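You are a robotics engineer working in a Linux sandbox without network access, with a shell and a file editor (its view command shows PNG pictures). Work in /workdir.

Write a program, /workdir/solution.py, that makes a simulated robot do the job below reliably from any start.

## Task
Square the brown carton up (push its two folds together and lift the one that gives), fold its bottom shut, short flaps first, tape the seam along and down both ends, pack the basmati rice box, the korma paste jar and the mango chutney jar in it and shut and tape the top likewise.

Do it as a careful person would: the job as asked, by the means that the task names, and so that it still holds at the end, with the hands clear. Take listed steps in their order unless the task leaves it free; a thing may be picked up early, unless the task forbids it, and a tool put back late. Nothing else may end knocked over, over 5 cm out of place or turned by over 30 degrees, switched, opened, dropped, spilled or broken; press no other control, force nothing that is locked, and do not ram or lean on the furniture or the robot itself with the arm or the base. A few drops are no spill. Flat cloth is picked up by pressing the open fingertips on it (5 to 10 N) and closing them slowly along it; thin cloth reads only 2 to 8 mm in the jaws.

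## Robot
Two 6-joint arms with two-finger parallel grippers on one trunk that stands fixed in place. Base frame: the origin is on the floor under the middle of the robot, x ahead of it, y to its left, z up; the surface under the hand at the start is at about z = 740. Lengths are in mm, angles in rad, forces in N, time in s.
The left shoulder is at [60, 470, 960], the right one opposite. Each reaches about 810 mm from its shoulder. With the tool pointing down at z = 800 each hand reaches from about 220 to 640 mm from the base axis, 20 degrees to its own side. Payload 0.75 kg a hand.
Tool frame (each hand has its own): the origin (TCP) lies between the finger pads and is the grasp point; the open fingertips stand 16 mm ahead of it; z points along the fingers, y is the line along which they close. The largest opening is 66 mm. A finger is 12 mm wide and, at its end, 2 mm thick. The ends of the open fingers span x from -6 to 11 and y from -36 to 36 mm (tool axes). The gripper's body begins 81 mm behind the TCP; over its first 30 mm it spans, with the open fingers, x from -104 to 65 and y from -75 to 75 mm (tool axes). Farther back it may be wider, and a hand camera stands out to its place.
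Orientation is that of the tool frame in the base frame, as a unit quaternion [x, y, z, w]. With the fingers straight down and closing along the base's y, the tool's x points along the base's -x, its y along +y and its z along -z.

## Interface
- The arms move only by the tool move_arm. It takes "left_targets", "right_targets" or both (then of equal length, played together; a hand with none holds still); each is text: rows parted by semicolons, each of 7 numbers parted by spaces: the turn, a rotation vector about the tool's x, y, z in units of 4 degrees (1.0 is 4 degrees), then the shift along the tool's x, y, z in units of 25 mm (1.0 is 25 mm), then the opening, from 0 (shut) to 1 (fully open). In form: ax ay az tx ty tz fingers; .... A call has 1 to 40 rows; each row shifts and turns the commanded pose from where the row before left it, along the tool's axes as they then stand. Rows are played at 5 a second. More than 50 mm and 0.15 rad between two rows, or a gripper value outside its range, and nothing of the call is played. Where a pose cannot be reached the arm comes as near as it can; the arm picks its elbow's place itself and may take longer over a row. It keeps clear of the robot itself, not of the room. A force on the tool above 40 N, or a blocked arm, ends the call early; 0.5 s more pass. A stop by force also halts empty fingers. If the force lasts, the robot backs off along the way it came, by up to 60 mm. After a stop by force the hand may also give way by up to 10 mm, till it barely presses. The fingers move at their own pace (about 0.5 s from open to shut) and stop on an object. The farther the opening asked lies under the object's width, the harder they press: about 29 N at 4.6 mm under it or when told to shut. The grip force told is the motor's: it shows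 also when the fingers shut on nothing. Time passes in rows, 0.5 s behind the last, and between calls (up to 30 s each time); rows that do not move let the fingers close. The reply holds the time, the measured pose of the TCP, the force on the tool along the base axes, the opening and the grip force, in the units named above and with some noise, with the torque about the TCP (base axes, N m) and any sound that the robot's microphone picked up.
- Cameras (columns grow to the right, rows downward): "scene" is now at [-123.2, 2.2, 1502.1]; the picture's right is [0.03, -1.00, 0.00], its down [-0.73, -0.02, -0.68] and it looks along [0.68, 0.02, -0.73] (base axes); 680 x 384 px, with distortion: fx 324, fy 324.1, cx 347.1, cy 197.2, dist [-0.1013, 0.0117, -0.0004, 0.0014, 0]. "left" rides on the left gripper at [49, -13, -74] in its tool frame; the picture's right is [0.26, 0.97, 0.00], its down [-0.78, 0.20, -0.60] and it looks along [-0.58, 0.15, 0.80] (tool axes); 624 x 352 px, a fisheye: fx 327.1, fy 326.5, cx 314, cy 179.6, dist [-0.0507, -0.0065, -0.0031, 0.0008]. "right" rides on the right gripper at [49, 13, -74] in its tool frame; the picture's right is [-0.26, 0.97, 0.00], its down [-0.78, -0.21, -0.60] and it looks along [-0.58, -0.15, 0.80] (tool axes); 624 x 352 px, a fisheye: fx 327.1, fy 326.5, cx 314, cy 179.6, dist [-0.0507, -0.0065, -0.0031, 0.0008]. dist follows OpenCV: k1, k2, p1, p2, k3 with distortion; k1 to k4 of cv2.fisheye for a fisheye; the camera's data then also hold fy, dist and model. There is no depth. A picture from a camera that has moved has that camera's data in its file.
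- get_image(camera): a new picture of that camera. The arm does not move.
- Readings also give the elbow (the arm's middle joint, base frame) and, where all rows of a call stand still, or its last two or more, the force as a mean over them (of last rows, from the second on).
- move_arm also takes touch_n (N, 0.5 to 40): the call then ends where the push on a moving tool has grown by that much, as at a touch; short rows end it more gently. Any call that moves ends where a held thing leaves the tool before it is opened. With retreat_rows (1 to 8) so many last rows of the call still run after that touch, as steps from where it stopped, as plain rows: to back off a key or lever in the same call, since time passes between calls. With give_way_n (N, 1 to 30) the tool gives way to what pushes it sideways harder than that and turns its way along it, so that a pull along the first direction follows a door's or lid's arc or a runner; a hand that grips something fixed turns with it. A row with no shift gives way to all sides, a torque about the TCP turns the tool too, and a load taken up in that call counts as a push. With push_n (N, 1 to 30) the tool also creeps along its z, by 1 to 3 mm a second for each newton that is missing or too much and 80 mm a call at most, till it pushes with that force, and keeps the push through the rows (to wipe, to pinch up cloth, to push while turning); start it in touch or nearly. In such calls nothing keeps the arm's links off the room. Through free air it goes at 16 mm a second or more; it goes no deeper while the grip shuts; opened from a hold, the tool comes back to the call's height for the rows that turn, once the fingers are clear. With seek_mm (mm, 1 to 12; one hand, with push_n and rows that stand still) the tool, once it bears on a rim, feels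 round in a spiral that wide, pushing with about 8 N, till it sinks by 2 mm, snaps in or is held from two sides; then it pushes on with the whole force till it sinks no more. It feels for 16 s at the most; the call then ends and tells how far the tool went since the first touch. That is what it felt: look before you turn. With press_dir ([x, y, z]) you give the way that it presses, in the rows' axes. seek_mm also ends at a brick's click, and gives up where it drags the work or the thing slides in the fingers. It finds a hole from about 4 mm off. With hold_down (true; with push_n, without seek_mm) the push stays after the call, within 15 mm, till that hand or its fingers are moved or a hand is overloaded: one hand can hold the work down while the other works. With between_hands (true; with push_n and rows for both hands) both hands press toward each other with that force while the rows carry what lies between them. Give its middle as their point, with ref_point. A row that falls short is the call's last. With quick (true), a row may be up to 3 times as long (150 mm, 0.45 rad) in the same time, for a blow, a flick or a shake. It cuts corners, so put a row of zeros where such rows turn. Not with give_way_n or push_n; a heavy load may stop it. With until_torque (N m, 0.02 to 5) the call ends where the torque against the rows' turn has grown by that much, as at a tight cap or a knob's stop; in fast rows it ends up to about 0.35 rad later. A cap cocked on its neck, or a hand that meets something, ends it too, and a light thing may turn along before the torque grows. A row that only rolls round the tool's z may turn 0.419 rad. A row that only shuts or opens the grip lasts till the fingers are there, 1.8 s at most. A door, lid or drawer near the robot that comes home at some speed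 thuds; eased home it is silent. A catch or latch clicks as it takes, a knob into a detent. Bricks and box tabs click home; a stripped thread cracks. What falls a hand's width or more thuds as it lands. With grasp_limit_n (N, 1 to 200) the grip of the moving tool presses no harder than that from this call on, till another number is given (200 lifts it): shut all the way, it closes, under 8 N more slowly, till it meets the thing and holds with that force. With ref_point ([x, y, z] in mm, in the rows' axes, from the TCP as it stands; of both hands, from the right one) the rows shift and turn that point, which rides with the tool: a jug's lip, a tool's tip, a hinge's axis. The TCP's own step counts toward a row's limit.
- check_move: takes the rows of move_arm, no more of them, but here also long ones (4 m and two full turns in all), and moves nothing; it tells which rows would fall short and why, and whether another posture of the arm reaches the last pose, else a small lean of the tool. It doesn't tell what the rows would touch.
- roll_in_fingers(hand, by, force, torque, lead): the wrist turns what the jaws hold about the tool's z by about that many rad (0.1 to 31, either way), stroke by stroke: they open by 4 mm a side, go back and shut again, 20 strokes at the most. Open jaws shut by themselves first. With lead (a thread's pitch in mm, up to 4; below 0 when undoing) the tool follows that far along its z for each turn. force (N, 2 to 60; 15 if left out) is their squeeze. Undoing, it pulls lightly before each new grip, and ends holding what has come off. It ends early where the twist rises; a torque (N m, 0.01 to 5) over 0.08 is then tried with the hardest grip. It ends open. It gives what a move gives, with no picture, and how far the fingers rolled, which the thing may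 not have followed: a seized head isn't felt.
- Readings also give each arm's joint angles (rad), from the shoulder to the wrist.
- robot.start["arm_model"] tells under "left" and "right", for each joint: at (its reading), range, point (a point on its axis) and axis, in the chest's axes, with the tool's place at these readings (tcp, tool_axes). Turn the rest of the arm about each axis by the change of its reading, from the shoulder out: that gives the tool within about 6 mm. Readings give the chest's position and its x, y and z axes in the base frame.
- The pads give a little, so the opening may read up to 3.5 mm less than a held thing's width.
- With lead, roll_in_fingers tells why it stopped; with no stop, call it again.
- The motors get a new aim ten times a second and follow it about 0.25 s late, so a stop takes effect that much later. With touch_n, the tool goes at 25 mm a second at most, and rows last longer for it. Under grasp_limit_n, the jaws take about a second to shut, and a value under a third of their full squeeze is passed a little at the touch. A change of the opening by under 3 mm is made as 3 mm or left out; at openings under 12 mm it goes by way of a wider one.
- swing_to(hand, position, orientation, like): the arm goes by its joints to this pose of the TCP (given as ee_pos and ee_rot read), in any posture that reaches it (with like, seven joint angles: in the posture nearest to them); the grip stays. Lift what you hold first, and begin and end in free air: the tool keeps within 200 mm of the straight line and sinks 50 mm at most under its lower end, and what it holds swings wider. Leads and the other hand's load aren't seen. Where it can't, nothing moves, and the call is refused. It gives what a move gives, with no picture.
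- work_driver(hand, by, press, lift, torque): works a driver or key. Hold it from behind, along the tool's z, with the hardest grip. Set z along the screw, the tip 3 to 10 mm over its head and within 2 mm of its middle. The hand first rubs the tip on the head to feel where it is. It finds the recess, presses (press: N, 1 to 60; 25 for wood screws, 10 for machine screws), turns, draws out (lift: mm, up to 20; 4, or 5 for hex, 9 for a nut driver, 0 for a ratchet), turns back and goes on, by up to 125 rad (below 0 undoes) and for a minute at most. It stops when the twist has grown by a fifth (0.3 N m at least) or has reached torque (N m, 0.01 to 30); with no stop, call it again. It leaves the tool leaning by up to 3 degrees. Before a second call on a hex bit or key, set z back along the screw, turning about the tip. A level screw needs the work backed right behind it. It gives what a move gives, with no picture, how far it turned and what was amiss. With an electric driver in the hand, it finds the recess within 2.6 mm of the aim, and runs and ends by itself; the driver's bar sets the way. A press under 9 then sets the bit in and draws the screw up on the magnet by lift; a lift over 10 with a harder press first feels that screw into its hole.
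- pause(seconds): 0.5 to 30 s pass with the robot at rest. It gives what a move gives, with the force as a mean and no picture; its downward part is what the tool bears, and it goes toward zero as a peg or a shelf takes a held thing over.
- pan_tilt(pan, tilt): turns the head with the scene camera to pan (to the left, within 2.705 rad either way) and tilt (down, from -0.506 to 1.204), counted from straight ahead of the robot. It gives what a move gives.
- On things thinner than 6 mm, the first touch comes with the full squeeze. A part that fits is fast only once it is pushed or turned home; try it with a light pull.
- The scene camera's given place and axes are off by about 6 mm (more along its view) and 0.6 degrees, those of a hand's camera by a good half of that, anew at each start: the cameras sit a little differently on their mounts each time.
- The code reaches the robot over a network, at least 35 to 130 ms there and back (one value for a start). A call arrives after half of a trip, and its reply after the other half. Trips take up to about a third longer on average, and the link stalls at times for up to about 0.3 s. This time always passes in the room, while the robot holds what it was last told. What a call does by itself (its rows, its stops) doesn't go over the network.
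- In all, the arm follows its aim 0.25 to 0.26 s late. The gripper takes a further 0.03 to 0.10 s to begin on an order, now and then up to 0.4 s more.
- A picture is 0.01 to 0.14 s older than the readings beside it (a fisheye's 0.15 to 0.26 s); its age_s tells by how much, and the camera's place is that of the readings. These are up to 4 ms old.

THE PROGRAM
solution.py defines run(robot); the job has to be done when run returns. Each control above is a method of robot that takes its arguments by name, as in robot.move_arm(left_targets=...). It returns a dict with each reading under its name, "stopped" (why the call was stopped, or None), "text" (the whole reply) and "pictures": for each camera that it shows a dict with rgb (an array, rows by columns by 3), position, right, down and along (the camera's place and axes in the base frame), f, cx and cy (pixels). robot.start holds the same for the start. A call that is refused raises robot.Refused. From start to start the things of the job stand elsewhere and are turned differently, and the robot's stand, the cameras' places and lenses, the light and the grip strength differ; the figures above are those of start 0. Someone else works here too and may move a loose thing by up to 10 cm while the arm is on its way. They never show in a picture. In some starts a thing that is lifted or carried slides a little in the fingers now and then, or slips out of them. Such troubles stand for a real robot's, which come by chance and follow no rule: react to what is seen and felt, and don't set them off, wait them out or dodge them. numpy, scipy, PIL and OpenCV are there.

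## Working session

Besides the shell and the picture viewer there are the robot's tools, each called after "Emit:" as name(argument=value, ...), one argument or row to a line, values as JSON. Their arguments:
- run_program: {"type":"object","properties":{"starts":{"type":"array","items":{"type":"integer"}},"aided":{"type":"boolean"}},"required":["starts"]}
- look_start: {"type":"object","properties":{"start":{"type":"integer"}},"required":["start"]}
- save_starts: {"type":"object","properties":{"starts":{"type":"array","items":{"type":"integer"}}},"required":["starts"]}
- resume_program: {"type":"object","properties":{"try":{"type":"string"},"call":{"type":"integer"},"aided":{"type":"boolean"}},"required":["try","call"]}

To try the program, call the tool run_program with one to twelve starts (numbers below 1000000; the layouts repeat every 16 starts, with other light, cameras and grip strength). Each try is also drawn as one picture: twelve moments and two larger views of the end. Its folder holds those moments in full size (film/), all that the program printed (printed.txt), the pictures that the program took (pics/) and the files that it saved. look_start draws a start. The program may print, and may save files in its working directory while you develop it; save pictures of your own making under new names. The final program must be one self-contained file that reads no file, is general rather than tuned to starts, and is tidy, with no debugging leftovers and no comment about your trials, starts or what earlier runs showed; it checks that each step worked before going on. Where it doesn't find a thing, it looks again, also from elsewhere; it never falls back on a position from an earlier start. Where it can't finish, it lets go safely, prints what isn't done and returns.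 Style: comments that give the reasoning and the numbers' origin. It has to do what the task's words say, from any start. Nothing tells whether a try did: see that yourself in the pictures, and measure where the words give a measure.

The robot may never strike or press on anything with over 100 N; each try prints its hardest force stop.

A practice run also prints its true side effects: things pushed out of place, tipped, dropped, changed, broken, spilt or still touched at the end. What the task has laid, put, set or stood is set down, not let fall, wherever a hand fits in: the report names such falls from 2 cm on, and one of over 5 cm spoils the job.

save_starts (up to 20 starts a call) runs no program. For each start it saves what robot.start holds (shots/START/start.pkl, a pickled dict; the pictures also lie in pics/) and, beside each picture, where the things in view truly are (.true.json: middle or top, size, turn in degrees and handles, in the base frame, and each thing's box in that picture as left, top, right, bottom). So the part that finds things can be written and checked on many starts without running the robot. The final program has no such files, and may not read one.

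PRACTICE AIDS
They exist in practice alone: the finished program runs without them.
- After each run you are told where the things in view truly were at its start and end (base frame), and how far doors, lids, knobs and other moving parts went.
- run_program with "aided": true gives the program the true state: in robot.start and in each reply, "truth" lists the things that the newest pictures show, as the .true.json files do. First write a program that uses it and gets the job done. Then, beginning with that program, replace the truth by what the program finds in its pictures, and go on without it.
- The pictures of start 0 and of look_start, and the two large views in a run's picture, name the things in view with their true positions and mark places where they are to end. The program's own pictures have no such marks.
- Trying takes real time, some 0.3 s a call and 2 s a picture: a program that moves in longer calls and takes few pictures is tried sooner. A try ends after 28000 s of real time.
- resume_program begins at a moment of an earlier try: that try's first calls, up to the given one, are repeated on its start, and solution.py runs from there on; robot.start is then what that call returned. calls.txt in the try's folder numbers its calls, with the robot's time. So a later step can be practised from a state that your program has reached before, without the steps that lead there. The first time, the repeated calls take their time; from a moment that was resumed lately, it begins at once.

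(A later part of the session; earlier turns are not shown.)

```bash
cd /workdir && cat src/d4_eyes.py src/d1_camera.py; cat vis/lib.py; ls vis
```

```text
class Eyes:
    """Takes the pictures and finds the things of the job in them."""

    def __init__(self, arms):
        self.arms, self.mend = arms, np.eye(3)

    def view(self, camera="scene", scale=1):
        picture = self.arms.call("get_image", camera=camera)["pictures"][camera]
        return View(picture, self.mend if camera == "scene" else np.eye(3), scale)

    def calibrate(self):
        """The head's camera is off by some 15 mm at the table. Fingertips shown to it, 120 mm up, take that out."""
        arms, shown = self.arms, []
        arms.call("pan_tilt", pan=-0.04, tilt=0.88)
        for tips in (((340, 70, 870), (340, -190, 870)), ((430, 190, 860), (450, -400, 860))):
            poses = {h: fingers_at(h, vec(*tip), SIDE[h] * Y, 20, SIDE[h] * 90) for h, tip in zip(HANDS, tips)}
            arms.swing({h: pose.shifted(60 * Z) for h, pose in poses.items()})
            arms.glide(poses, rest=2)
            view = self.view()
            shown += [(view, arms.measured(hand)) for hand in HANDS]
        for hand in HANDS:
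            arms.put_at(hand, HOME[hand])
        empty = self.view()
        pairs = [pair for pair in (fingertip_in(view, empty, pose) for view, pose in shown) if pair]
        if pairs:
            self.mend = camera_mend(empty, pairs)

    def find(self, what, hand, detect, least, view=None):
        """Tries the head's camera, then the hand's own from four places, its picture shrunk to the head's scale."""
        score, found = detect(view or self.view())
        if score >= least:
            return found
        for x, y in ((300, 470), (420, 330), (300, 240), (360, 60)):
            self.arms.swing({hand: within_reach(hand, Pose(vec(x, y * SIDE[hand], 1060), DOWN, 1))})
            score, found = detect(self.view(hand, 0.5))
            if score >= least:
                self.arms.put_at(hand, HOME[hand])
                return found
        raise Setback(f"the {what} is nowhere to be seen")

    def carton(self, expected, before, lost):
        """The carton after a step, which may have left it as before; with lost, it may be anywhere near."""
        ranges = {k: (int(min(pair)) - 16, min(int(max(pair)) + 16, 108 if k % 4 < 2 else 92))
                  for k, pair in enumerate(zip(expected.flaps, before.flaps)) if np.ptp(pair) > 15}

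        def detect(view):
            edges, reach = Edges(view), (170, 44) if lost else (110, 16)
            score, carton = located(edges, expected, *reach)
            if before is not expected:
                other_score, other = located(edges, before, *reach)
                if other_score > 1.1 * score:
                    score, carton = other_score, other
            return score, fit_flaps(edges, carton, dict(reversed(ranges.items())))

        # The score is in mm of edge, each worth about 0.3: even the shut carton has more than 350.
        return self.find("carton", "right", detect, 270)

    def carton_by_hands(self, guess, mm=0):
        """The carton while the hands hide part of it."""
        return located(Edges(self.view()), guess, mm, 12)[1]

    def carton_under_hand(self, hand, carton):
        """The hand's camera errs as the hand's readings do, so the frame that it sees is the right one for that hand."""
        return Frame(carton.frame.c + offset_in(self.view(hand, 0.3), carton), carton.frame.psi)

    def goods(self, names):
        view = self.view()
        return {name: self.find(name, "left", rice_in if name == RICE else lambda v: jar_in(v, name), 0.5, view)
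                for name in names}

    def good_under_hand(self, name, good):
        score, seen = top_in(self.view("left"), name, good)
        if score < (0.55 if name == RICE else 0.8):
            raise Setback(f"the {name} is not under the hand")
        return seen

    def room(self, name, good):
        return room_in(self.view(), name, good)

    def gun(self):
        return self.find("tape gun", "right", gun_in, 0.5)

    def gun_under_hand(self, gun):
        score, seen = handle_in(self.view("right"), gun)
        if score < 0.7:
            raise Setback("the tape gun is not under the hand")
        return seen

    def roller(self, guess, normal, origin=None):
        """The roller in the right tool's axes. It lies in a plane through the origin, or else through the guess."""
        view, hand = self.view(), self.arms.measured("right")
        lying, expected = hand.axes @ turn(Y, -GUN_LEAN), hand.p + hand.axes @ guess
        plane = expected if origin is None else origin, normal
        score, seen = roller_in(view, lying[:, (1, 0, 2)] * (-1, 1, -1), view.onto(expected, *plane))
        return hand.axes.T @ (view.onto(seen if score > 0.55 else expected, *plane) - hand.p)

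    def tape_on(self, carton):
        """The share of the seam under tape, and its lengths down both ends; the right hand looks behind the carton."""
        view = self.view()
        if tape_along(view, carton) < 0.5:
            return 0, 0, 0
        pose = Pose(carton.frame.at(-205, -15, HINGE[carton.stance] + 60), turn(Z, carton.frame.psi + 90) @ DOWN, 1)
        self.arms.swing({"right": within_reach("right", pose)})
        behind = self.view("right", 0.3)
        behind.eye -= offset_in(behind, carton._replace(flaps=SHUT[carton.stance]))
        self.arms.put_at("right", HOME["right"])
        return tape_along(view, carton), tape_down(view, carton, 1), tape_down(behind, carton, -1)

# ------------------------------------------------------------------------------------------------
# Pictures
# ------------------------------------------------------------------------------------------------

class View:
    """A picture with its camera's geometry. mend is a small turn of the camera, found by calibration."""

    def __init__(self, picture, mend=np.eye(3), scale=1):
        self.rgb = cv2.resize(np.float32(picture["rgb"]), None, fx=scale, fy=scale, interpolation=cv2.INTER_AREA)
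        self.eye = vec(*picture["position"])
        a, _, b = np.linalg.svd(np.column_stack([picture["right"], picture["down"], picture["along"]]))
        self.axes = a @ b @ mend
        self.focal = scale * vec(picture["f"], picture["fy"])
        self.middle = scale * (vec(picture["cx"], picture["cy"]) + 0.5) - 0.5
        self.dist, self.fisheye = vec(*picture["dist"]), picture["model"] == "fisheye"

    def pixels(self, points):
        x, y, z = np.moveaxis((points - self.eye) @ self.axes, -1, 0)
        k = self.dist
        if self.fisheye:
            r = np.hypot(x, y) + 1e-9
            t = np.arctan2(r, z)
            scale = t * np.polyval([*k[::-1], 1], t * t) / r
            return np.stack([x * scale, y * scale], -1) * self.focal + self.middle
        x, y = x / z, y / z
        r2 = x * x + y * y
        scale = 1 + r2 * (k[0] + r2 * (k[1] + r2 * k[4]))
        return np.stack([x * scale + 2 * k[2] * x * y + k[3] * (r2 + 2 * x * x),
                         y * scale + k[2] * (r2 + 2 * y * y) + 2 * k[3] * x * y], -1) * self.focal + self.middle

    def rays(self, pixels):
        matrix = np.vstack([np.column_stack([np.diag(self.focal), self.middle]), Z])
        undistort = cv2.fisheye.undistortPoints if self.fisheye else cv2.undistortPoints
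        flat = undistort(np.asarray(pixels, float).reshape(-1, 1, 2), matrix, self.dist).reshape(np.shape(pixels))
        return np.concatenate([flat, np.ones_like(flat[..., :1])], -1) @ self.axes.T

    def onto(self, points, origin, normal):
        """The points, moved along their lines of sight into a plane."""
        rays = points - self.eye
        return self.eye + rays * ((origin - self.eye) @ normal / (rays @ normal))[..., None]

    def sample(self, image, points):
        """An image of the picture's size, read off where the points appear; 0 outside it."""
        return read_off(image, self.pixels(points))


def read_off(image, pixels):
    flat = np.float32(pixels).reshape(-1, 2)
    rows = np.pad(flat, ((0, -len(flat) % 1024), (0, 0))).reshape(-1, 1024, 2)
    values = cv2.remap(np.float32(image), rows, None, cv2.INTER_LINEAR).reshape(-1, *image.shape[2:])
    return values[:len(flat)].reshape(*pixels.shape[:-1], *image.shape[2:])


def fingertip_in(view, empty, pose):
    """The pixel of a shut hand's fingertips, and where the readings put it; None if it can't be made out.

    The fingers are a dark wedge that the picture without hands doesn't have.
    """
    tip = pose.p + TIP * pose.axes[:, 2]
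    ahead = unit(view.pixels(tip) - view.pixels(pose.p))
    expected = max(view.pixels(tip + np.outer((-6, 6), pose.axes[:, 0])), key=ahead.dot)
    offsets = np.stack(np.meshgrid(*[np.arange(-22, 22, 0.5)] * 2), -1)
    now, before = (read_off(v.rgb, expected + offsets).max(-1) for v in (view, empty))
    dark = ndimage.binary_opening((now < 0.55 * before) & (now < 0.45 * np.percentile(before, 80)), np.ones((2, 2)))
    labels, count = ndimage.label(dark)
    if not count:
        return None
    wedge = offsets[labels == np.bincount(labels.ravel())[1:].argmax() + 1]
    end = wedge[wedge @ ahead > (wedge @ ahead).max() - 0.7].mean(0)
    return (expected + end, expected) if len(wedge) > 600 and norm(end) < 15 else None


def camera_mend(view, pairs):
    """The small turn of the camera that brings expected pixels onto the seen ones.

    The hands are truly about 2 pixels from their readings; the camera's axes are off by about 0.6 degrees.
    """
    seen, expected = (view.rays(np.array(pixels)) @ view.axes for pixels in zip(*pairs))

    def misses(spin):
        turned = expected @ Rotation.from_rotvec(spin).as_matrix()
        return np.concatenate([((turned / turned[:, 2:] - seen)[:, :2] * view.focal).ravel() / 2,
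                               np.degrees(spin) / (0.7, 0.7, 0.35)])

    return Rotation.from_rotvec(optimize.least_squares(misses, np.zeros(3), loss="soft_l1").x).as_matrix()


def blurred(image, sigma):
    return cv2.GaussianBlur(np.float32(image), (0, 0), sigma)


class Edges:
    """A picture's edges as a field of doubled angles, which tells an edge's direction but not its sign or strength."""

    def __init__(self, view):
        self.view = view
        red, green, blue = np.moveaxis(np.log(blurred(view.rgb, 0.7) + 10), -1, 0)
        # Card differs from pine more in hue than in brightness, so hue counts more.
        channels = np.dstack([(red + green + blue) / 3, 2 * (red - green), 1.5 * (green - blue)])
        dx, dy = (cv2.Sobel(channels, cv2.CV_32F, *order, scale=1 / 8) for order in ((1, 0), (0, 1)))
        field = np.dstack([(dx * dx - dy * dy).sum(-1), (2 * dx * dy).sum(-1)])
        field /= (dx * dx + dy * dy).sum(-1, keepdims=True) + 0.025 ** 2
        # The robot is dark and grey, and what it hides neither speaks for a fit nor against it.
        robot = ndimage.binary_opening((red - blue < 0.4) & (red < np.percentile(red, 80) - 0.6), np.ones((3, 3)))
        free = np.float32(~ndimage.binary_dilation(robot, iterations=2))[..., None]
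        field = (field - blurred(field, 8)) * free
        self.fine, self.coarse = (np.dstack([blurred(field, sigma) * gain, free]) for sigma, gain in ((0.6, 1), (2, 1.8)))

    def support(self, points, tangents, field):
        """For each point of an outline, how well the picture shows an edge there: about 0.5 if so, -0.12 if not."""
        pixels = self.view.pixels(points)
        x, y = np.moveaxis(self.view.pixels(points + tangents) - pixels, -1, 0)
        a, b, free = np.moveaxis(read_off(field, pixels), -1, 0)
        return (a * (y * y - x * x) - b * 2 * x * y) / (x * x + y * y + 1e-3) - 0.12 * free
import glob,pickle,sys,os,time
for f in sorted(glob.glob('/workdir/src/[a-d]*.py')): exec(compile(open(f).read(),f,'exec'))
np.set_printoptions(precision=1,suppress=True,linewidth=200)
def load(f): return pickle.load(open(f,'rb'))
def shots(what,pat='1*',cam='*'):
    for f in sorted(glob.glob(f'/workdir/runs/{pat}/p/*{cam}.pkl')):
        d=load(f)
        if len(d)<4: continue
        p,t,r,n=d
        if n.get('what')==what: yield f,p,{x['name']:x for x in t or []},r,n
def tag(f): return f.split('/')[-3].replace('_start','s')+'/'+f.split('/')[-1][:-4]
def meas(r,h): return Pose(vec(*r[h+'_ee_pos']),Rotation.from_quat(r[h+'_ee_rot']).as_matrix())
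def grid(ims,cols,out='/workdir/work/a.png'):
    h=max(a.shape[0] for a in ims); w=max(a.shape[1] for a in ims); rows=-(-len(ims)//cols); M=np.zeros((h*rows,w*cols,3),np.uint8)
    for i,a in enumerate(ims):
        a=np.clip(a,0,255); a=a if a.ndim==3 else np.dstack([a]*3)
        M[i//cols*h:i//cols*h+a.shape[0],i%cols*w:i%cols*w+a.shape[1]]=a
    cv2.imwrite(out,M[...,::-1])
def label(a,t):
    a=np.ascontiguousarray(np.clip(a,0,255).astype(np.uint8)); cv2.putText(a,t,(2,11),0,.4,(0,255,255),1); return a
def first_truth(run,name):
    for f in sorted(glob.glob(f'{run}/p/*.pkl')):
        for x in load(f)[1] or []:
            if x['name']==name: return x
from functools import lru_cache
@lru_cache(None)
def mend_of(run,loud=False):
    for s in glob.glob(f'{run}/state/*.pkl'):
        try: return load(s)['mend']
        except Exception: break
    fs=sorted(glob.glob(f'{run}/p/*s.pkl')); D=[load(f) for f in fs[:4]]
    cal=[d for d in D if len(d)>3 and d[3].get('what')=='calib']
    if not cal:
        src=open(f'{run}/solution.py').read().split('RESUME=(')
        return mend_of('/workdir/runs/'+src[1].split("'")[1]) if len(src)>1 else None
    empty=View(next(d for d in D if d[3].get('what')!='calib')[0]); pairs=[]
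    for p,t,r,n in cal:
        for h in HANDS:
            q=fingertip_in(View(p),empty,meas(r,h))
            if q: pairs.append(q)
    M=camera_mend(empty,pairs)
    if loud: print(run[-12:],len(pairs),*[a-b for a,b in pairs],np.degrees(Rotation.from_matrix(M).as_rotvec()))
    return M
def view_of(f,p=None):
    p=p or load(f)[0]
    return View(p,mend_of(f.split('/p/')[0])) if f.endswith('s.pkl') else View(p)
def draw(v,c,img=None,col=(0,255,0),k=3):
    P,T,W=outline(c,v.eye,6); f=c.frame; px=v.pixels(f.c+P[:,:1]*f.u+P[:,1:2]*f.w+P[:,2:]*Z)
    if img is None: img=cv2.resize(np.uint8(v.rgb),None,fx=k,fy=k,interpolation=cv2.INTER_CUBIC)
    for x,y in np.int32((px+.5)*k): cv2.circle(img,(x,y),1,col,-1)
    return img,px.mean(0)*k
def crop(img,c,w=400,h=330): return cv2.getRectSubPix(img,(w,h),(float(c[0]),float(c[1])))
def revive(o):
    if isinstance(o, dict): return globals()[o['_t']](*map(revive, o['a'])) if '_t' in o else {k: revive(v) for k, v in o.items()}
    if type(o) in (list, tuple): return type(o)(map(revive, o))
    return o
ev.py
far.py
lib.py
r1.py
r2.py
r3.py
r4.py
seam.py
t1.py
t2.py
t3.py
t4.py
t5.py
t6.py
t7.py
t8.py
t9.py
```

```bash
cd /workdir && sed -n 300,882p src/e_job.py
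```

```text
    def land_at_folds(self, frame, hands, **hold):
        """Feels for the table beside the folds; gives what to add to each hand's poses to be level with it."""
        arms = self.arms
        hover, beside = (self.at_folds(frame, gap=15, up=up, **hold) for up in (30, 0))
        arms.come({h: hover(h) for h in hands}, TABLE + 160)
        arms.settle({h: hover(h).p for h in hands})
        self.confirm()
        arms.set_down({h: beside(h).p[2] + 2 for h in hands})
        return {h: Z * (arms.measured(h).p[2] - beside(h).p[2]) for h in hands}

    def through(self, offsets, *ways, **options):
        self.arms.glide({h: [way(h).shifted(offset) for way in ways] for h, offset in offsets.items()}, **options)

    def drag(self, frame, place, spots):
        """Slides the flat carton by fingertips pressed on it, at so many mm along it for each hand."""
        arms = self.arms

        def on_top(frame, up):
            tips = {h: frame.at(u, 0, TABLE + 11 + up) for h, u in spots.items()}
            return {h: fingers_at(h, tip, unit(level(SHOULDER[h] - tip)), 8, -90 * SIDE[h], grip=0.5)
                    for h, tip in tips.items()}

        hover = on_top(frame, 25)
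        arms.come(hover, TABLE + 160)
        arms.settle({h: pose.p for h, pose in hover.items()})
        self.confirm()
        self.expect(frame=place)
        arms.set_down({h: pose.p[2] for h, pose in on_top(frame, 0).items()})
        sunk = {h: Z * (arms.aim[h].p[2] - pose.p[2]) for h, pose in on_top(frame, 0).items()}
        # The arms trail their aim by some 12 mm under this drag.
        beyond = Frame(place.c + (place.c - frame.c) * 12 / max(12, norm(place.c - frame.c)), place.psi)
        stages = [Frame(frame.c + (beyond.c - frame.c) * t, frame.psi + (beyond.psi - frame.psi) * t)
                  for t in np.linspace(0, 1, 5)] + [place]
        arms.glide({h: [on_top(stage, 0)[h].shifted(sunk[h]) for stage in stages] for h in spots},
                   step=5, spin=2, rest=1, push_n=3)
        arms.leave(list(spots), TABLE + 160)

    def fetch(self):
        """Brings the flat carton to where both hands work well; with one hand while the left cannot reach it."""
        frame = self.carton.frame
        if norm(level(frame.at(70, 0, 0) - SHOULDER["left"])) < 640:
            self.drag(frame, self.lying_at, {"left": 75, "right": -135})
        else:
            self.drag(frame, Frame(self.lying_at.c, frame.psi), {"right": -75})

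    def span(self):
        left, right = (pose.p + TIP * pose.axes[:, 2] for pose in map(self.arms.measured, HANDS))
        return norm(left - right)

    def close_in(self, frame, hold):
        """The left tip stays on the table, and the right one slides the carton up to it.

        A fingertip pushed along the table can dig in, so its aim never leads by more than 10 N, and rises if it sticks.
        """
        arms = self.arms
        offsets = self.land_at_folds(frame, HANDS, **hold)
        offsets["right"] += 4 * Z
        for _ in range(8):
            before = self.span()
            aim = arms.aim["right"]
            ahead = 22 + frame.u @ (arms.measured("right").p - aim.p)
            height = self.at_folds(frame, **hold)("right").p[2] + offsets["right"][2]
            arms.shift({"right": ahead * frame.u + (height - aim.p[2]) * Z}, step=7, rest=1)
            if before - self.span() < 4:
                if self.span() < 380 + hold["jaws"] / 2:
                    break
                offsets["right"] += 2 * Z
        for hand in HANDS:
            offsets[hand] += frame.u * (frame.u @ (arms.measured(hand).p - self.at_folds(frame, **hold)(hand).p))
        return offsets

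    def open_up(self):
        """Flat, the walls are a toggle only 3 mm off its dead point, which gives only to a push right at the creases.

        Each further try opens the right jaws differently, which moves their corner up or down the crease.
        """
        jaws, push = ((13, 19), (17.5, 23), (8.5, 23), (13, 26))[(self.tries["open_up"] - 1) % 4]
        frame, hold = self.carton.frame, dict(jaws=jaws)
        offsets = self.close_in(frame, hold)

        def stage(shear, push=0, **more):
            return self.at_folds(frame, shear, push, **hold, **more)

        self.through(offsets, stage(0, 14), step=7, rest=1)
        flat = self.span()
        self.through(offsets, stage(8, push), stage(12, push), step=6, rest=3)
        self.through(offsets, stage(20, 0.85 * push), stage(36, 14), step=6, rest=2)
        self.look_past_hands(frame=Frame(frame.at(offsets["left"] @ frame.u, 0, 0), frame.psi), shear=22)
        # Opened by 30 degrees, the folds are 12 mm nearer to each other.
        if self.carton.shear > 14 and 8 < flat - self.span() < 45:
            self.through(offsets, stage(48, 9), stage(62, 7), stage(76, 6), stage(90, 5), step=8, spin=3, rest=2)
            self.through(offsets, stage(75, 3), stage(58, 1), stage(42), step=12, spin=4)
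            self.through(offsets, stage(40, gap=45, up=15), step=12, rest=1)
        else:
            self.through(offsets, stage(15, 8), stage(0, 5), stage(0, gap=10, up=15), step=7)
        self.carton = self.carton._replace(shear=2)
        self.expect(shear=28)
        self.arms.leave(HANDS, TABLE + 200)

    def stand_up(self):
        """Takes the carton by the raised bottom flap and stands it on its top flaps.

        Jaws that shut at a slant would press it flat again, so they tilt it about its far edge as they shut.
        """
        arms, frame, shear = self.arms, self.carton.frame, self.carton.shear
        length, height = 2 * HALF_WALL + FLAP + 50, 6 + 150 * sin(shear)

        def flap(tilt, up=0):
            return frame.at(-150 * cos(shear), HALF_WALL + FLAP - length * cos(tilt) + 0.5 * height * sin(tilt),
                            TABLE + length * sin(tilt) + height * cos(tilt) + up)

        before = pinching(frame, flap(0, 32) - 32 * frame.w, 50).gripping(1)
        arms.swing({"right": before.shifted(110 * Z)})
        arms.glide({"right": before}, step=20)
        self.confirm()
        self.expect(stance=BOTTOM_UP, frame=STANDING_AT, shear=shear + 6)
        arms.glide({"right": pinching(frame, flap(0, 7), 44)}, step=10, spin=3, rest=1)
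        for tilt, pitch, opening in ((3, 42, 0.5), (10, 35, 0.3), (17, 28, 0.15), (22, 24, 0)):
            for _ in range(4):
                # The robot takes a flap that lies across the jaws for held, and for lost when it turns with them.
                with suppress(Slip):
                    arms.glide({"right": pinching(frame, flap(tilt, 14), pitch).gripping(opening)},
                               step=8, spin=3, rest=0 if opening else 3)
                    break
        if arms.width("right") < 1.5:
            raise Setback("the bottom flap is not in the jaws")
        stand = STANDING_AT.at(-75 * cos(shear), 75 * sin(shear), HINGE[BOTTOM_UP] + 62)
        arms.glide({"right": [pinching(frame, flap(22, 75), 45), pinching(frame, flap(22, 105) + 15 * frame.w, 65),
                              pinching(STANDING_AT, stand + 50 * Z, 90)]}, step=15, spin=4, rest=1)
        arms.set_down({"right": stand[2] + 12})
        arms.let_go({"right": 0.45})
        arms.leave(["right"], TABLE + 300)

    def pinch_short_flaps(self, twist):
        """Takes both upper short flaps; gives the hands' poses for any place and shear of the carton."""
        arms, carton = self.arms, self.carton
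        height = HINGE[carton.stance] - SHORT_DROP + 68
        # The inner fingers go down the middle of the wedge between a short flap and its long neighbour.
        slope = np.tan(np.radians(min(carton.shear, 45)))
        aside = np.clip(46 / slope - HALF_SHORT, 0, 38)
        opening = np.clip((HALF_SHORT + aside) * slope, 32, 52) / OPENING

        def plain(frame, shear, s):
            jaws = heading(frame.psi + shear)
            return Pose(frame.at(s * HALF_LONG, 0, height) + aside * s * np.cross(jaws, Z), tool_axes(-Z, jaws))

        spin = both(lambda h, s: plain(carton.frame, carton.shear, s).axes.T
                    @ either_way(h, plain(carton.frame, carton.shear, s), twist).axes)

        def poses(frame, shear, up=0):
            def pose(h, s):
                p, axes, _ = plain(frame, shear, s)
                return within_reach(h, Pose(p + up * Z, axes @ spin[h]), axes[:, 1])
            return both(pose)

        hover = poses(carton.frame, carton.shear, 45)
        arms.come({h: pose.gripping(opening) for h, pose in hover.items()}, height + 45)
        self.confirm()
        arms.glide(poses(carton.frame, carton.shear), step=10, rest=1)
        arms.grip({h: 0 for h in HANDS})
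        if min(map(arms.width, HANDS)) < 1.5:
            raise Setback("a short flap is not in the jaws")
        return poses

    def steer(self, poses):
        """Brings the pinched carton square to its place. The pads give in twist, so the eyes have the last word."""
        aim, across = WORK, WORK.psi + 90
        for _ in range(4):
            self.arms.glide(poses(aim, across - aim.psi), step=8, spin=3, rest=1)
            frame = self.look_past_hands(frame=WORK, shear=90)
            if frame.near(WORK, 7, 2) and abs(self.carton.shear - 90.5) < 2.5:
                break
            aim = Frame(aim.c + WORK.c - frame.c, aim.psi + WORK.psi - frame.psi)
            across += WORK.psi + 90.5 - frame.psi - self.carton.shear

    def square(self):
        """Card springs back, so the corners are bent as far past square as they go."""
        poses = self.pinch_short_flaps(60)
        self.expect(frame=WORK, shear=85)
        halfway = Frame((STANDING_AT.c + WORK.c) / 2, WORK.psi / 2)
        ways = [poses(STANDING_AT, 90), poses(STANDING_AT, 146), poses(halfway, 146 - halfway.psi)]
        self.arms.glide({h: [way[h] for way in ways[:2]] for h in HANDS}, step=12, spin=4, rest=2)
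        self.arms.glide(ways[2], step=12, spin=4)
        self.steer(poses)

    # --- flaps ---------------------------------------------------------------------------------

    # A fingertip's way round a short flap: the flap's angle, the radius, the hand's lean, the push in N.
    FOLD_IN = ((20, 64, 20, 2), (40, 62, 20, 3), (55, 60, 20, 3))
    FOLD_DOWN = ((75, 59, 20, 1), (95, 58, 20))
    CREASE = ((120, 55, 14), (145, 50, 6), (165, 46, 0, -1), (190, 46, 0, -2))
    BACK_OUT = ((150, 46, 4), (115, 50, 12), (65, 52, 15))

    def fold_short_bottom(self):
        """Let go, the squared carton springs back by some 10 degrees, and then its short flaps jam on the long ones.

        So the left hand presses it on the table, while the outer one of the right fingers pushes
        the right flap far enough in to keep it square.
        """
        begun = max(self.carton.flaps[:2]) > 20
        if begun:
            self.slide_home(25, 8)
        else:
            self.square()
        arms, frame, high = self.arms, self.carton.frame, HINGE[BOTTOM_UP] + 120
        self.expect(shear=90, flaps=(86, 86, 0, 0, 0, 0, 0, 0))
        aside = frame.local(arms.aim["right"].p)[1]

        def way(hand, *stages, **more):
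            return [on_short_flap(hand, frame, BOTTOM_UP, *stage, **more) for stage in stages]

        def by_outer_finger(*stages):
            poses = []
            for jaws, *stage in stages:
                pose, = way("right", stage, gap=3, aside=np.interp(stage[0], (40, 95), (aside, 0)) * frame.w)
                inward = pose.axes[:, 1] * np.sign(pose.axes[:, 1] @ frame.u)
                poses.append(pose.shifted(jaws / 2 * inward).gripping(jaws / OPENING))
            return poses

        if begun:
            arms.come({h: way(h, (0, 64, 20), gap=48)[0] for h in HANDS}, high)
            arms.glide({h: way(h, *self.FOLD_IN, *self.FOLD_DOWN) for h in HANDS}, step=7, spin=4)
        else:
            arms.shift({"left": Z * (arms.measured("left").p[2] - 6 - arms.aim["left"].p[2])
                        + overreach("left", arms.aim["left"].p, -3 * frame.u),
                        "right": overreach("right", arms.aim["right"].p, 3 * frame.u)}, step=6, rest=1)
            arms.glide({"right": by_outer_finger((14, 8, 54, 2, 3, -90), (30, 20, 56, 8, 3, -100),
                                                 (45, 40, 57, 15, 3, -115), (45, 53, 56, 20, 3))}, step=7, spin=4, rest=1)
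            arms.let_go({"left": 0.6})
            arms.glide({"left": arms.raised("left", high)}, step=14)
            # Once it is let go, the right flap's spring pushes the light carton some 25 mm toward the left hand.
            arms.come({"left": way("left", (0, 64, 20), gap=48)[0]}, high)
            arms.glide({"left": way("left", *self.FOLD_IN)}, step=7, rest=1)
            arms.glide({"left": way("left", *self.FOLD_DOWN, (100, 57, 20)),
                        "right": by_outer_finger((45, 77, 57, 20, 1), (30, 95, 57, 20), (0, 100, 57, 20))},
                       step=7, spin=4, rest=2)
        arms.glide({h: way(h, *self.CREASE) for h in HANDS}, step=7, spin=4)
        # Let go at once, the flaps would spring up to 83 degrees and jam the long ones; held, the crease sets 7 more.
        arms.call("pause", seconds=30)
        arms.glide({h: way(h, *self.BACK_OUT) for h in HANDS}, step=8, spin=4)
        arms.leave(HANDS, high)

    def fold_long_bottom(self):
        """Both at once, so that the light carton stays; a flap that is folded already is pressed down first to hold it."""
        self.slide_home(25, 8)
        arms, frame = self.arms, self.carton.frame
        begun = [hand for hand, angle in zip(("right", "left"), self.carton.flaps[2:4]) if angle >= 25]
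        arms.come(both(lambda h, s: on_long_flap(h, frame, BOTTOM_UP, 0, gap=30)), HINGE[BOTTOM_UP] + 115)
        self.confirm()
        self.expect(flaps=(90, 90, 48, 48, 0, 0, 0, 0))
        for hands, last in ((begun, 112), ([hand for hand in HANDS if hand not in begun], 100)):
            if hands:
                arms.glide({h: [on_long_flap(h, frame, BOTTOM_UP, a) for a in (0, 20, 40, 60, 75, 90, last)] for h in hands},
                           step=7, rest=5)
        arms.glide(both(lambda h, s: on_long_flap(h, frame, BOTTOM_UP, 50, up=30)), step=10)
        arms.leave(HANDS, HINGE[BOTTOM_UP] + 105)

    def splay(self):
        """Bends the top flaps outward, short ones first, so that the gripper can reach down between them."""
        self.slide_home()
        arms = self.arms
        for pair, half, drop, most, lean, camera, flaps in (
                ("u", HALF_LONG, SHORT_DROP, 78, 14, -135, (-35, -35, *self.carton.flaps[6:])),
                ("w", HALF_SHORT, 0, 90, 18, 135, (-35, -35, -40, -40))):
            frame = self.look() if pair == "w" else self.carton.frame

            def way(*stages):
                return both(lambda h, s: [on_flap(h, frame, s * getattr(frame, pair), half, HINGE[UPRIGHT] - drop,
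                                                  -angle, 54, lean, camera, gap=-gap) for angle, gap in stages])

            arms.come({h: poses[0] for h, poses in way((0, 16)).items()}, HINGE[UPRIGHT] + 120)
< truncated lines 273-291 >
...pin=4, rest=3)
        arms.glide({"right": short("right", *self.BACK_OUT)}, step=8, spin=4)
        for hand in ("right", "left"):
            arms.leave([hand], high)
            arms.come({hand: on_long_flap(hand, frame, UPRIGHT, -62, 86, gap=0)}, high)
            arms.glide({hand: [on_long_flap(hand, frame, UPRIGHT, a) for a in (-22, -5, 20, 45, 70, 90, 102)]},
                       step=7, rest=3)
        arms.glide(both(lambda h, s: on_long_flap(h, frame, UPRIGHT, 50, up=30)), step=10)
        arms.leave(HANDS, high)

    # --- tape ----------------------------------------------------------------------------------

    def take_gun(self, gun):
        arms = self.arms

        def grip_on(gun):
            return Pose(gun.at(HANDLE_U, -50, TABLE + 28), turn(Z, gun.psi + 180) @ DOWN @ turn(Y, GUN_LEAN), 0.9)

        arms.swing({"right": grip_on(gun).shifted(200 * Z)})
        arms.glide({"right": grip_on(gun).shifted(60 * Z)}, step=20, rest=1)
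        home = self.gun_home = self.gun_home or gun
        back = grip_on(home).p - grip_on(gun).p, turn(Z, home.psi - gun.psi)
        gun = self.eyes.gun_under_hand(gun)
        grip = grip_on(gun)
        self.gun_moved = True
        # One fingertip ends only 13 mm from the roll, so the hand comes down farther back.
        arms.glide({"right": grip.shifted(45 * Z - 16 * gun.w)}, step=8, rest=1)
        arms.settle({"right": grip.p - 16 * gun.w})
        low = arms.aim["right"].shifted(-45 * Z)
        arms.glide({"right": [low, low.shifted(16 * gun.w)]}, step=10, rest=1)
        arms.grip({"right": 0})
        if not 17 < arms.width("right") < 27:
            raise Setback("the tape gun's handle is not in the jaws")
        self.gun_rest = Pose(arms.measured("right").p + back[0], back[1] @ grip.axes)
        self.roller = ROLLER
        arms.shift({"right": 200 * Z}, step=12)

    def put_gun_back(self):
        arms, rest = self.arms, self.gun_rest
        arms.swing({"right": rest.shifted(200 * Z)}, step=25, spin=6)
        arms.glide({"right": rest.shifted(30 * Z)}, step=12, rest=1)
        arms.settle({"right": rest.p})
        arms.set_down({"right": rest.p[2]})
        arms.grip({"right": 0.8})
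        self.gun_rest = None
        arms.shift({"right": 150 * Z}, step=15)
        arms.put_at("right", HOME["right"])

    def tidy_gun(self):
        """The gun shifts in the jaws at work and may slip out of them: it is set right if it lies far off."""
        gun = self.eyes.gun()
        if gun.near(self.gun_home, 32, 18):
            self.gun_moved = False
        else:
            self.take_gun(gun)
            self.put_gun_back()

    def gun_pose(self, frame, u, w, z, tilt):
        """The hand's pose for a place of the roller, the gun's nose tilted from straight down toward the left end."""
        nose = -Z * cos(tilt) + frame.u * sin(tilt)
        axes = tool_axes(frame.w, np.cross(frame.w, nose)) @ turn(Y, GUN_LEAN)
        return self.gun_in_reach(frame, Pose(frame.at(u, w, z) - axes @ self.roller, axes))

    def gun_in_reach(self, frame, pose):
        return within_reach("right", pose, frame.u, FULL_STRETCH - 4, self.roller)

    def roller_at(self, frame):
        pose = self.arms.measured("right")
        return frame.local(pose.p + pose.axes @ self.roller)

    def roll(self, frame, u=0, w=0, z=0, tilt=0, yaw=0, push=0, step=5, rest=0):
        """Shifts the roller and turns the gun about it; with push, pressing down with so many N all the way."""
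        arms, aim = self.arms, self.arms.aim["right"]
        goal = aim.turned(aim.axes @ ROLLER_AXLE, tilt, self.roller).turned(Z, yaw, self.roller)
        goal = self.gun_in_reach(frame, goal.shifted(u * frame.u + w * frame.w + z * Z))
        pressing = dict(push_n=push, press_dir=(-aim.axes[2]).tolist()) if push else {}
        arms.glide({"right": goal}, step=step, spin=3, rest=rest, **pressing)
        if push:
            # The robot has crept by an untold way; the push takes an aim some 8 mm under the hand.
            arms.aim["right"] = arms.aim["right"].shifted(Z * (arms.measured("right").p[2] - 8 - goal.p[2]))

    def roller_on_end(self, frame, end, push):
        """Pressed on an end wall (1: left, -1: right), the gun swings in the jaws.

        Gives the roller's true w and z, and how much farther the hand must aim to press with push N. The
        hand's lag behind its aim, less 4 mm for friction, is a surer gauge of that than the force's reading.
        """
        hand, aim = self.arms.measured("right").p, self.arms.aim["right"].p
        lag = end * frame.u @ (hand - aim) - 4
        u, w, z = self.roller_at(frame)
        lever = vec(u, w, z) - frame.local(hand)
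        swung = np.clip(HALF_LONG + CARD + ROLLER_RADIUS - end * u, 0, max(0, 0.75 * lag))
        return w, z - end * swung * lever[0] / lever[2], frame.u @ overreach("right", hand, push * frame.u) - lag

    def press_on_end(self, frame, end, push):
        gap = end * self.roller_at(frame)[0] - HALF_LONG - CARD - ROLLER_RADIUS
        for more in (gap, 3, 3):
            missing = self.roller_on_end(frame, end, push)[2]
            if missing > 2:
                self.roll(frame, u=-end * (missing + more), step=4)

    def roll_on_end(self, frame, end, push, height):
        w, z, missing = self.roller_on_end(frame, end, push)
        if end * (z - height) > 3:
            self.roll(frame, u=-end * min(4, missing), w=-0.3 * w, z=height - z, step=4)

    def tape_up_right_end(self, frame, top):
        """The gun lays tape only while its nose is less than 70 degrees from square to the card.

        As it swings in the jaws, it also twists and would bear on its side plate, so it is turned the other way.
        Tape that has stuck is heard ripping off the roll; till then, the roller begins again and presses harder.
        """
        arms = self.arms
        arms.swing({"right": self.gun_pose(frame, -175, -60, top + 20, 25)}, step=25, spin=6)
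        arms.glide({"right": self.gun_pose(frame, -175, 0, top - 5, 25)}, step=12, rest=1)
        self.roller = self.eyes.roller(self.roller, frame.u)
        self.roll(frame, *(vec(-145, 0, top - TAPE_DOWN + 16) - self.roller_at(frame)), tilt=13, yaw=-TWIST, step=8, rest=1)
        ready = arms.aim["right"]
        for push in (7, 9, 11):
            self.press_on_end(frame, -1, push)
            self.roll_on_end(frame, -1, push, top - 28)
            if arms.heard("rip"):
                break
            arms.glide({"right": ready}, step=8, rest=1)
        else:
            raise Setback("the tape does not stick to the right end")
        self.roll_on_end(frame, -1, push, top - 16)
        # Eased off first, or the arm would spring so far over the edge that the tape tears.
        for u, z, yaw in ((-102, 4, 0), (-95, 22, TWIST)):
            aim = arms.aim["right"]
            self.roll(frame, u=u - frame.local(aim.p + aim.axes @ self.roller)[0], tilt=-14, yaw=yaw,
                      z=top + z - self.roller_at(frame)[2])
        self.roll(frame, z=-8, push=4, step=3, rest=6)

    def tape_along_top(self, frame, top, *stops):
        self.roller = self.eyes.roller(self.roller, Z, (top + ROLLER_RADIUS) * Z)
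        for stop in stops:
            u, w, _ = self.roller_at(frame)
            self.roll(frame, u=stop - u, w=-0.7 * w, push=3.5, step=6)
            if self.roller_at(frame)[2] < top:
                raise Setback("the roller sinks between the flaps")

    def tape_down_left_end(self, frame, top):
        """The gun is tilted in the air, so far that its blade clears the wall. Drawn off upward, it cuts the tape."""
        arms = self.arms
        self.roll(frame, z=25, rest=1)
        self.roll(frame, u=12, tilt=-39)
        self.roll(frame, u=12, tilt=-39, rest=1)
        self.roll(frame, *(vec(144, 0, top - 4) - self.roller_at(frame)), step=8, rest=1)
        # With the tilt, the error of the readings shifts the roller along the gun, but hardly across it.
        self.roller = self.eyes.roller(self.roller, arms.aim["right"].axes[:, 1])
        self.roll(frame, *(vec(138, 0, top - 4) - self.roller_at(frame)), rest=1)
        # At 7 N the carton, now held off its middle, would turn away.
        self.press_on_end(frame, 1, 5)
        for depth in (40, TAPE_DOWN, TAPE_DOWN):
            self.roll_on_end(frame, 1, 5, top - depth)
        self.roll(frame, u=15 + frame.u @ (arms.measured("right").p - arms.aim["right"].p), z=10, rest=1)
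        arms.glide({"right": [arms.aim["right"].turned(frame.w, 12 * k).shifted(36 * k * Z) for k in range(1, 5)]}, spin=3, rest=1)
        arms.put_at("right", arms.measured("right"))
        arms.glide({"right": [self.gun_pose(frame, 170, 0, top + 70, -10), self.gun_pose(frame, 60, -150, top + 80, 0)]},
                   step=18)

    def hold_seam(self, top):
        """The open left fingers press one long flap down each, and draw them together.

        The flaps' edges stand 37 mm apart and the fingertips only 68, so the hand's own camera centers them.
        """
        arms = self.arms

        def over(frame):
            return fingers_at("left", frame.at(72, 0, top + 75), frame.u, 30, 0, grip=1)

        arms.come({"left": over(self.carton.frame)}, top + 100)
        self.confirm()
        arms.settle({"left": over(self.eyes.carton_under_hand("left", self.carton)).p})
        arms.shift({"left": -82 * Z}, step=8, rest=1)
        arms.grip({"left": 44 / OPENING})
        if arms.width("left") > 50:
            raise Setback("a flap stands between the left fingers")

    def tape(self):
        """One strip, from the right end to the left one, while the left hand holds the flaps and the carton down."""
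        self.slide_home()
        arms, gun, top = self.arms, self.eyes.gun(), HINGE[self.carton.stance] + 2
        self.hold_seam(top)
        self.expect(flaps=SHUT[self.carton.stance])
        frame = self.eyes.carton_by_hands(self.expected).frame
        self.take_gun(gun)
        self.tape_up_right_end(frame, top)
        self.tape_along_top(frame, top, -45, 15)
        # The tape now holds the flaps, and the left hand moves out of the roller's way.
        arms.shift({"left": 45 * Z}, step=12)
        beside = fingers_at("left", frame.at(45, 52, top + 35), frame.w, 45, 0, grip=1)
        arms.glide({"left": beside}, step=12, spin=5, rest=1)
        arms.settle({"left": beside.p})
        arms.shift({"left": -47 * Z}, step=8, rest=1)
        frame = self.eyes.carton_by_hands(self.expected).frame
        self.tape_along_top(frame, top, 60, 104)
        self.tape_down_left_end(frame, top)
        arms.leave(["left"], top + 100)
        self.put_gun_back()

    def note_tape(self):
        self.carton = self.expected = self.carton._replace(flaps=SHUT[self.carton.stance])
        self.taped.append(self.carton.stance)

    def taping_step(self):
        """The strip is good if it covers the seam and runs 36 mm, a third of the wall, or more down both ends."""
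        seam, *ends = self.eyes.tape_on(self.carton)
        return self.note_tape if seam > 0.95 and min(ends) >= 36 else self.tape

    # --- turning over --------------------------------------------------------------------------

    def take_by_the_ends(self, w, z):
        """Squeezes the end walls between two fingertips, 17 mm of overreach giving about 10 N.

        Gives a function that moves the fingertips through stages of frame, w, z and gap from the walls.
        """
        arms, frame = self.arms, self.carton.frame

        def poses(frame, w, z, gap=-17):
            return both(lambda h, s: fingers_at(h, frame.at(s * (HALF_LONG + CARD + gap), w, z),
                                                frame.u if s > 0 else -unit(frame.u + 0.5 * frame.w),
                                                35, -90 if s > 0 else 180))

        hover = poses(frame, w, z, 22)
        arms.come(hover, HINGE[self.carton.stance] + 100)
        arms.settle({h: pose.p for h, pose in hover.items()}, weights=(1, 1, 1), within=7)
        self.confirm()
        offset = {h: arms.aim[h].p - hover[h].p for h in HANDS}

        def through(*stages, **options):
            ways = [poses(*stage) for stage in stages]
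            arms.glide({h: [way[h].shifted(offset[h]) for way in ways] for h in HANDS}, **options)

        through((frame, w, z), step=5, rest=2)
        return through

    def slide_home(self, mm=14, degrees=4):
        """Slides the carton back to its place when the work has pushed it so far off."""
        for _ in range(3):
            frame = self.carton.frame
            if frame.near(WORK, mm, degrees):
                return
            z = HINGE[self.carton.stance] - 22
            through = self.take_by_the_ends(0, z)
            self.expect(frame=WORK)
            through((WORK, 4, z), step=6, spin=2, rest=1)
            through((WORK, 4, z, 25), step=7)
            self.arms.leave(HANDS, HINGE[self.carton.stance] + 100)
            self.look()

    def tip_over(self):
        frame, w, z = self.carton.frame, -60, TABLE + 113
        through = self.take_by_the_ends(w, z)
        self.expect(stance=ON_SIDE, frame=Frame(WORK.at(0, 35, 0), WORK.psi))
        through(*[(frame, w + dw, z + dz) for dw, dz in ((2, 15), (7, 30), (20, 50), (45, 72), (75, 85))], step=5, rest=2)
        through((WORK, 10, TABLE + 105 - w), (WORK, 10, TABLE + 78 - w), step=7, spin=2, rest=1)
        through((WORK, 10, TABLE + 80 - w, 25), step=8)
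        self.arms.leave(HANDS, TABLE + 230)

    def set_upright(self):
        arms, frame = self.arms, self.carton.frame

        def pose(frame, w, z, pitch):
            p, axes, _ = pinching(frame, frame.at(0, w, z), pitch, -22)
            return within_reach("right", Pose(p, axes @ turn(Z, 180)), axes[:, 1])

        before = pose(frame, -HALF_WALL - 105, 912, 40).gripping(1)
        arms.swing({"right": pose(frame, -HALF_WALL - 110, 1000, 45).gripping(1)})
        arms.glide({"right": before}, step=20, rest=1)
        arms.settle({"right": before.p}, weights=(1, 1, 1))
        self.confirm()
        self.expect(stance=UPRIGHT, frame=WORK)
        arms.shift({"right": 48 * frame.w - 12 * Z}, step=10, rest=1)
        arms.grip({"right": 0})
        if arms.width("right") < 1.5:
            raise Setback("the top flap is not in the jaws")
        arms.glide({"right": [pose(frame, -HALF_WALL - 50, 950, 58), pose(frame, -HALF_WALL - 15, 1005, 80),
                              pose(WORK, -45, 1015, 88)]}, step=10, spin=4, rest=2)
        arms.glide({"right": [pose(WORK, w, z, pitch) for w, z, pitch in
                              ((-35, 980, 88), (16, 960, 88), (55, 930, 85), (77, 903, 82))]}, step=8, rest=1)
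        arms.let_go({"right": 0.6})
        arms.leave(["right"], TABLE + 220)


def run(robot):
    job = Job(robot)
    try:
        job.work()
    except (GiveUp, Setback) as reason:
        job.stand_back()
        print(f"Stopped: {reason}. Not done: {', '.join(job.to_do())}.")
```

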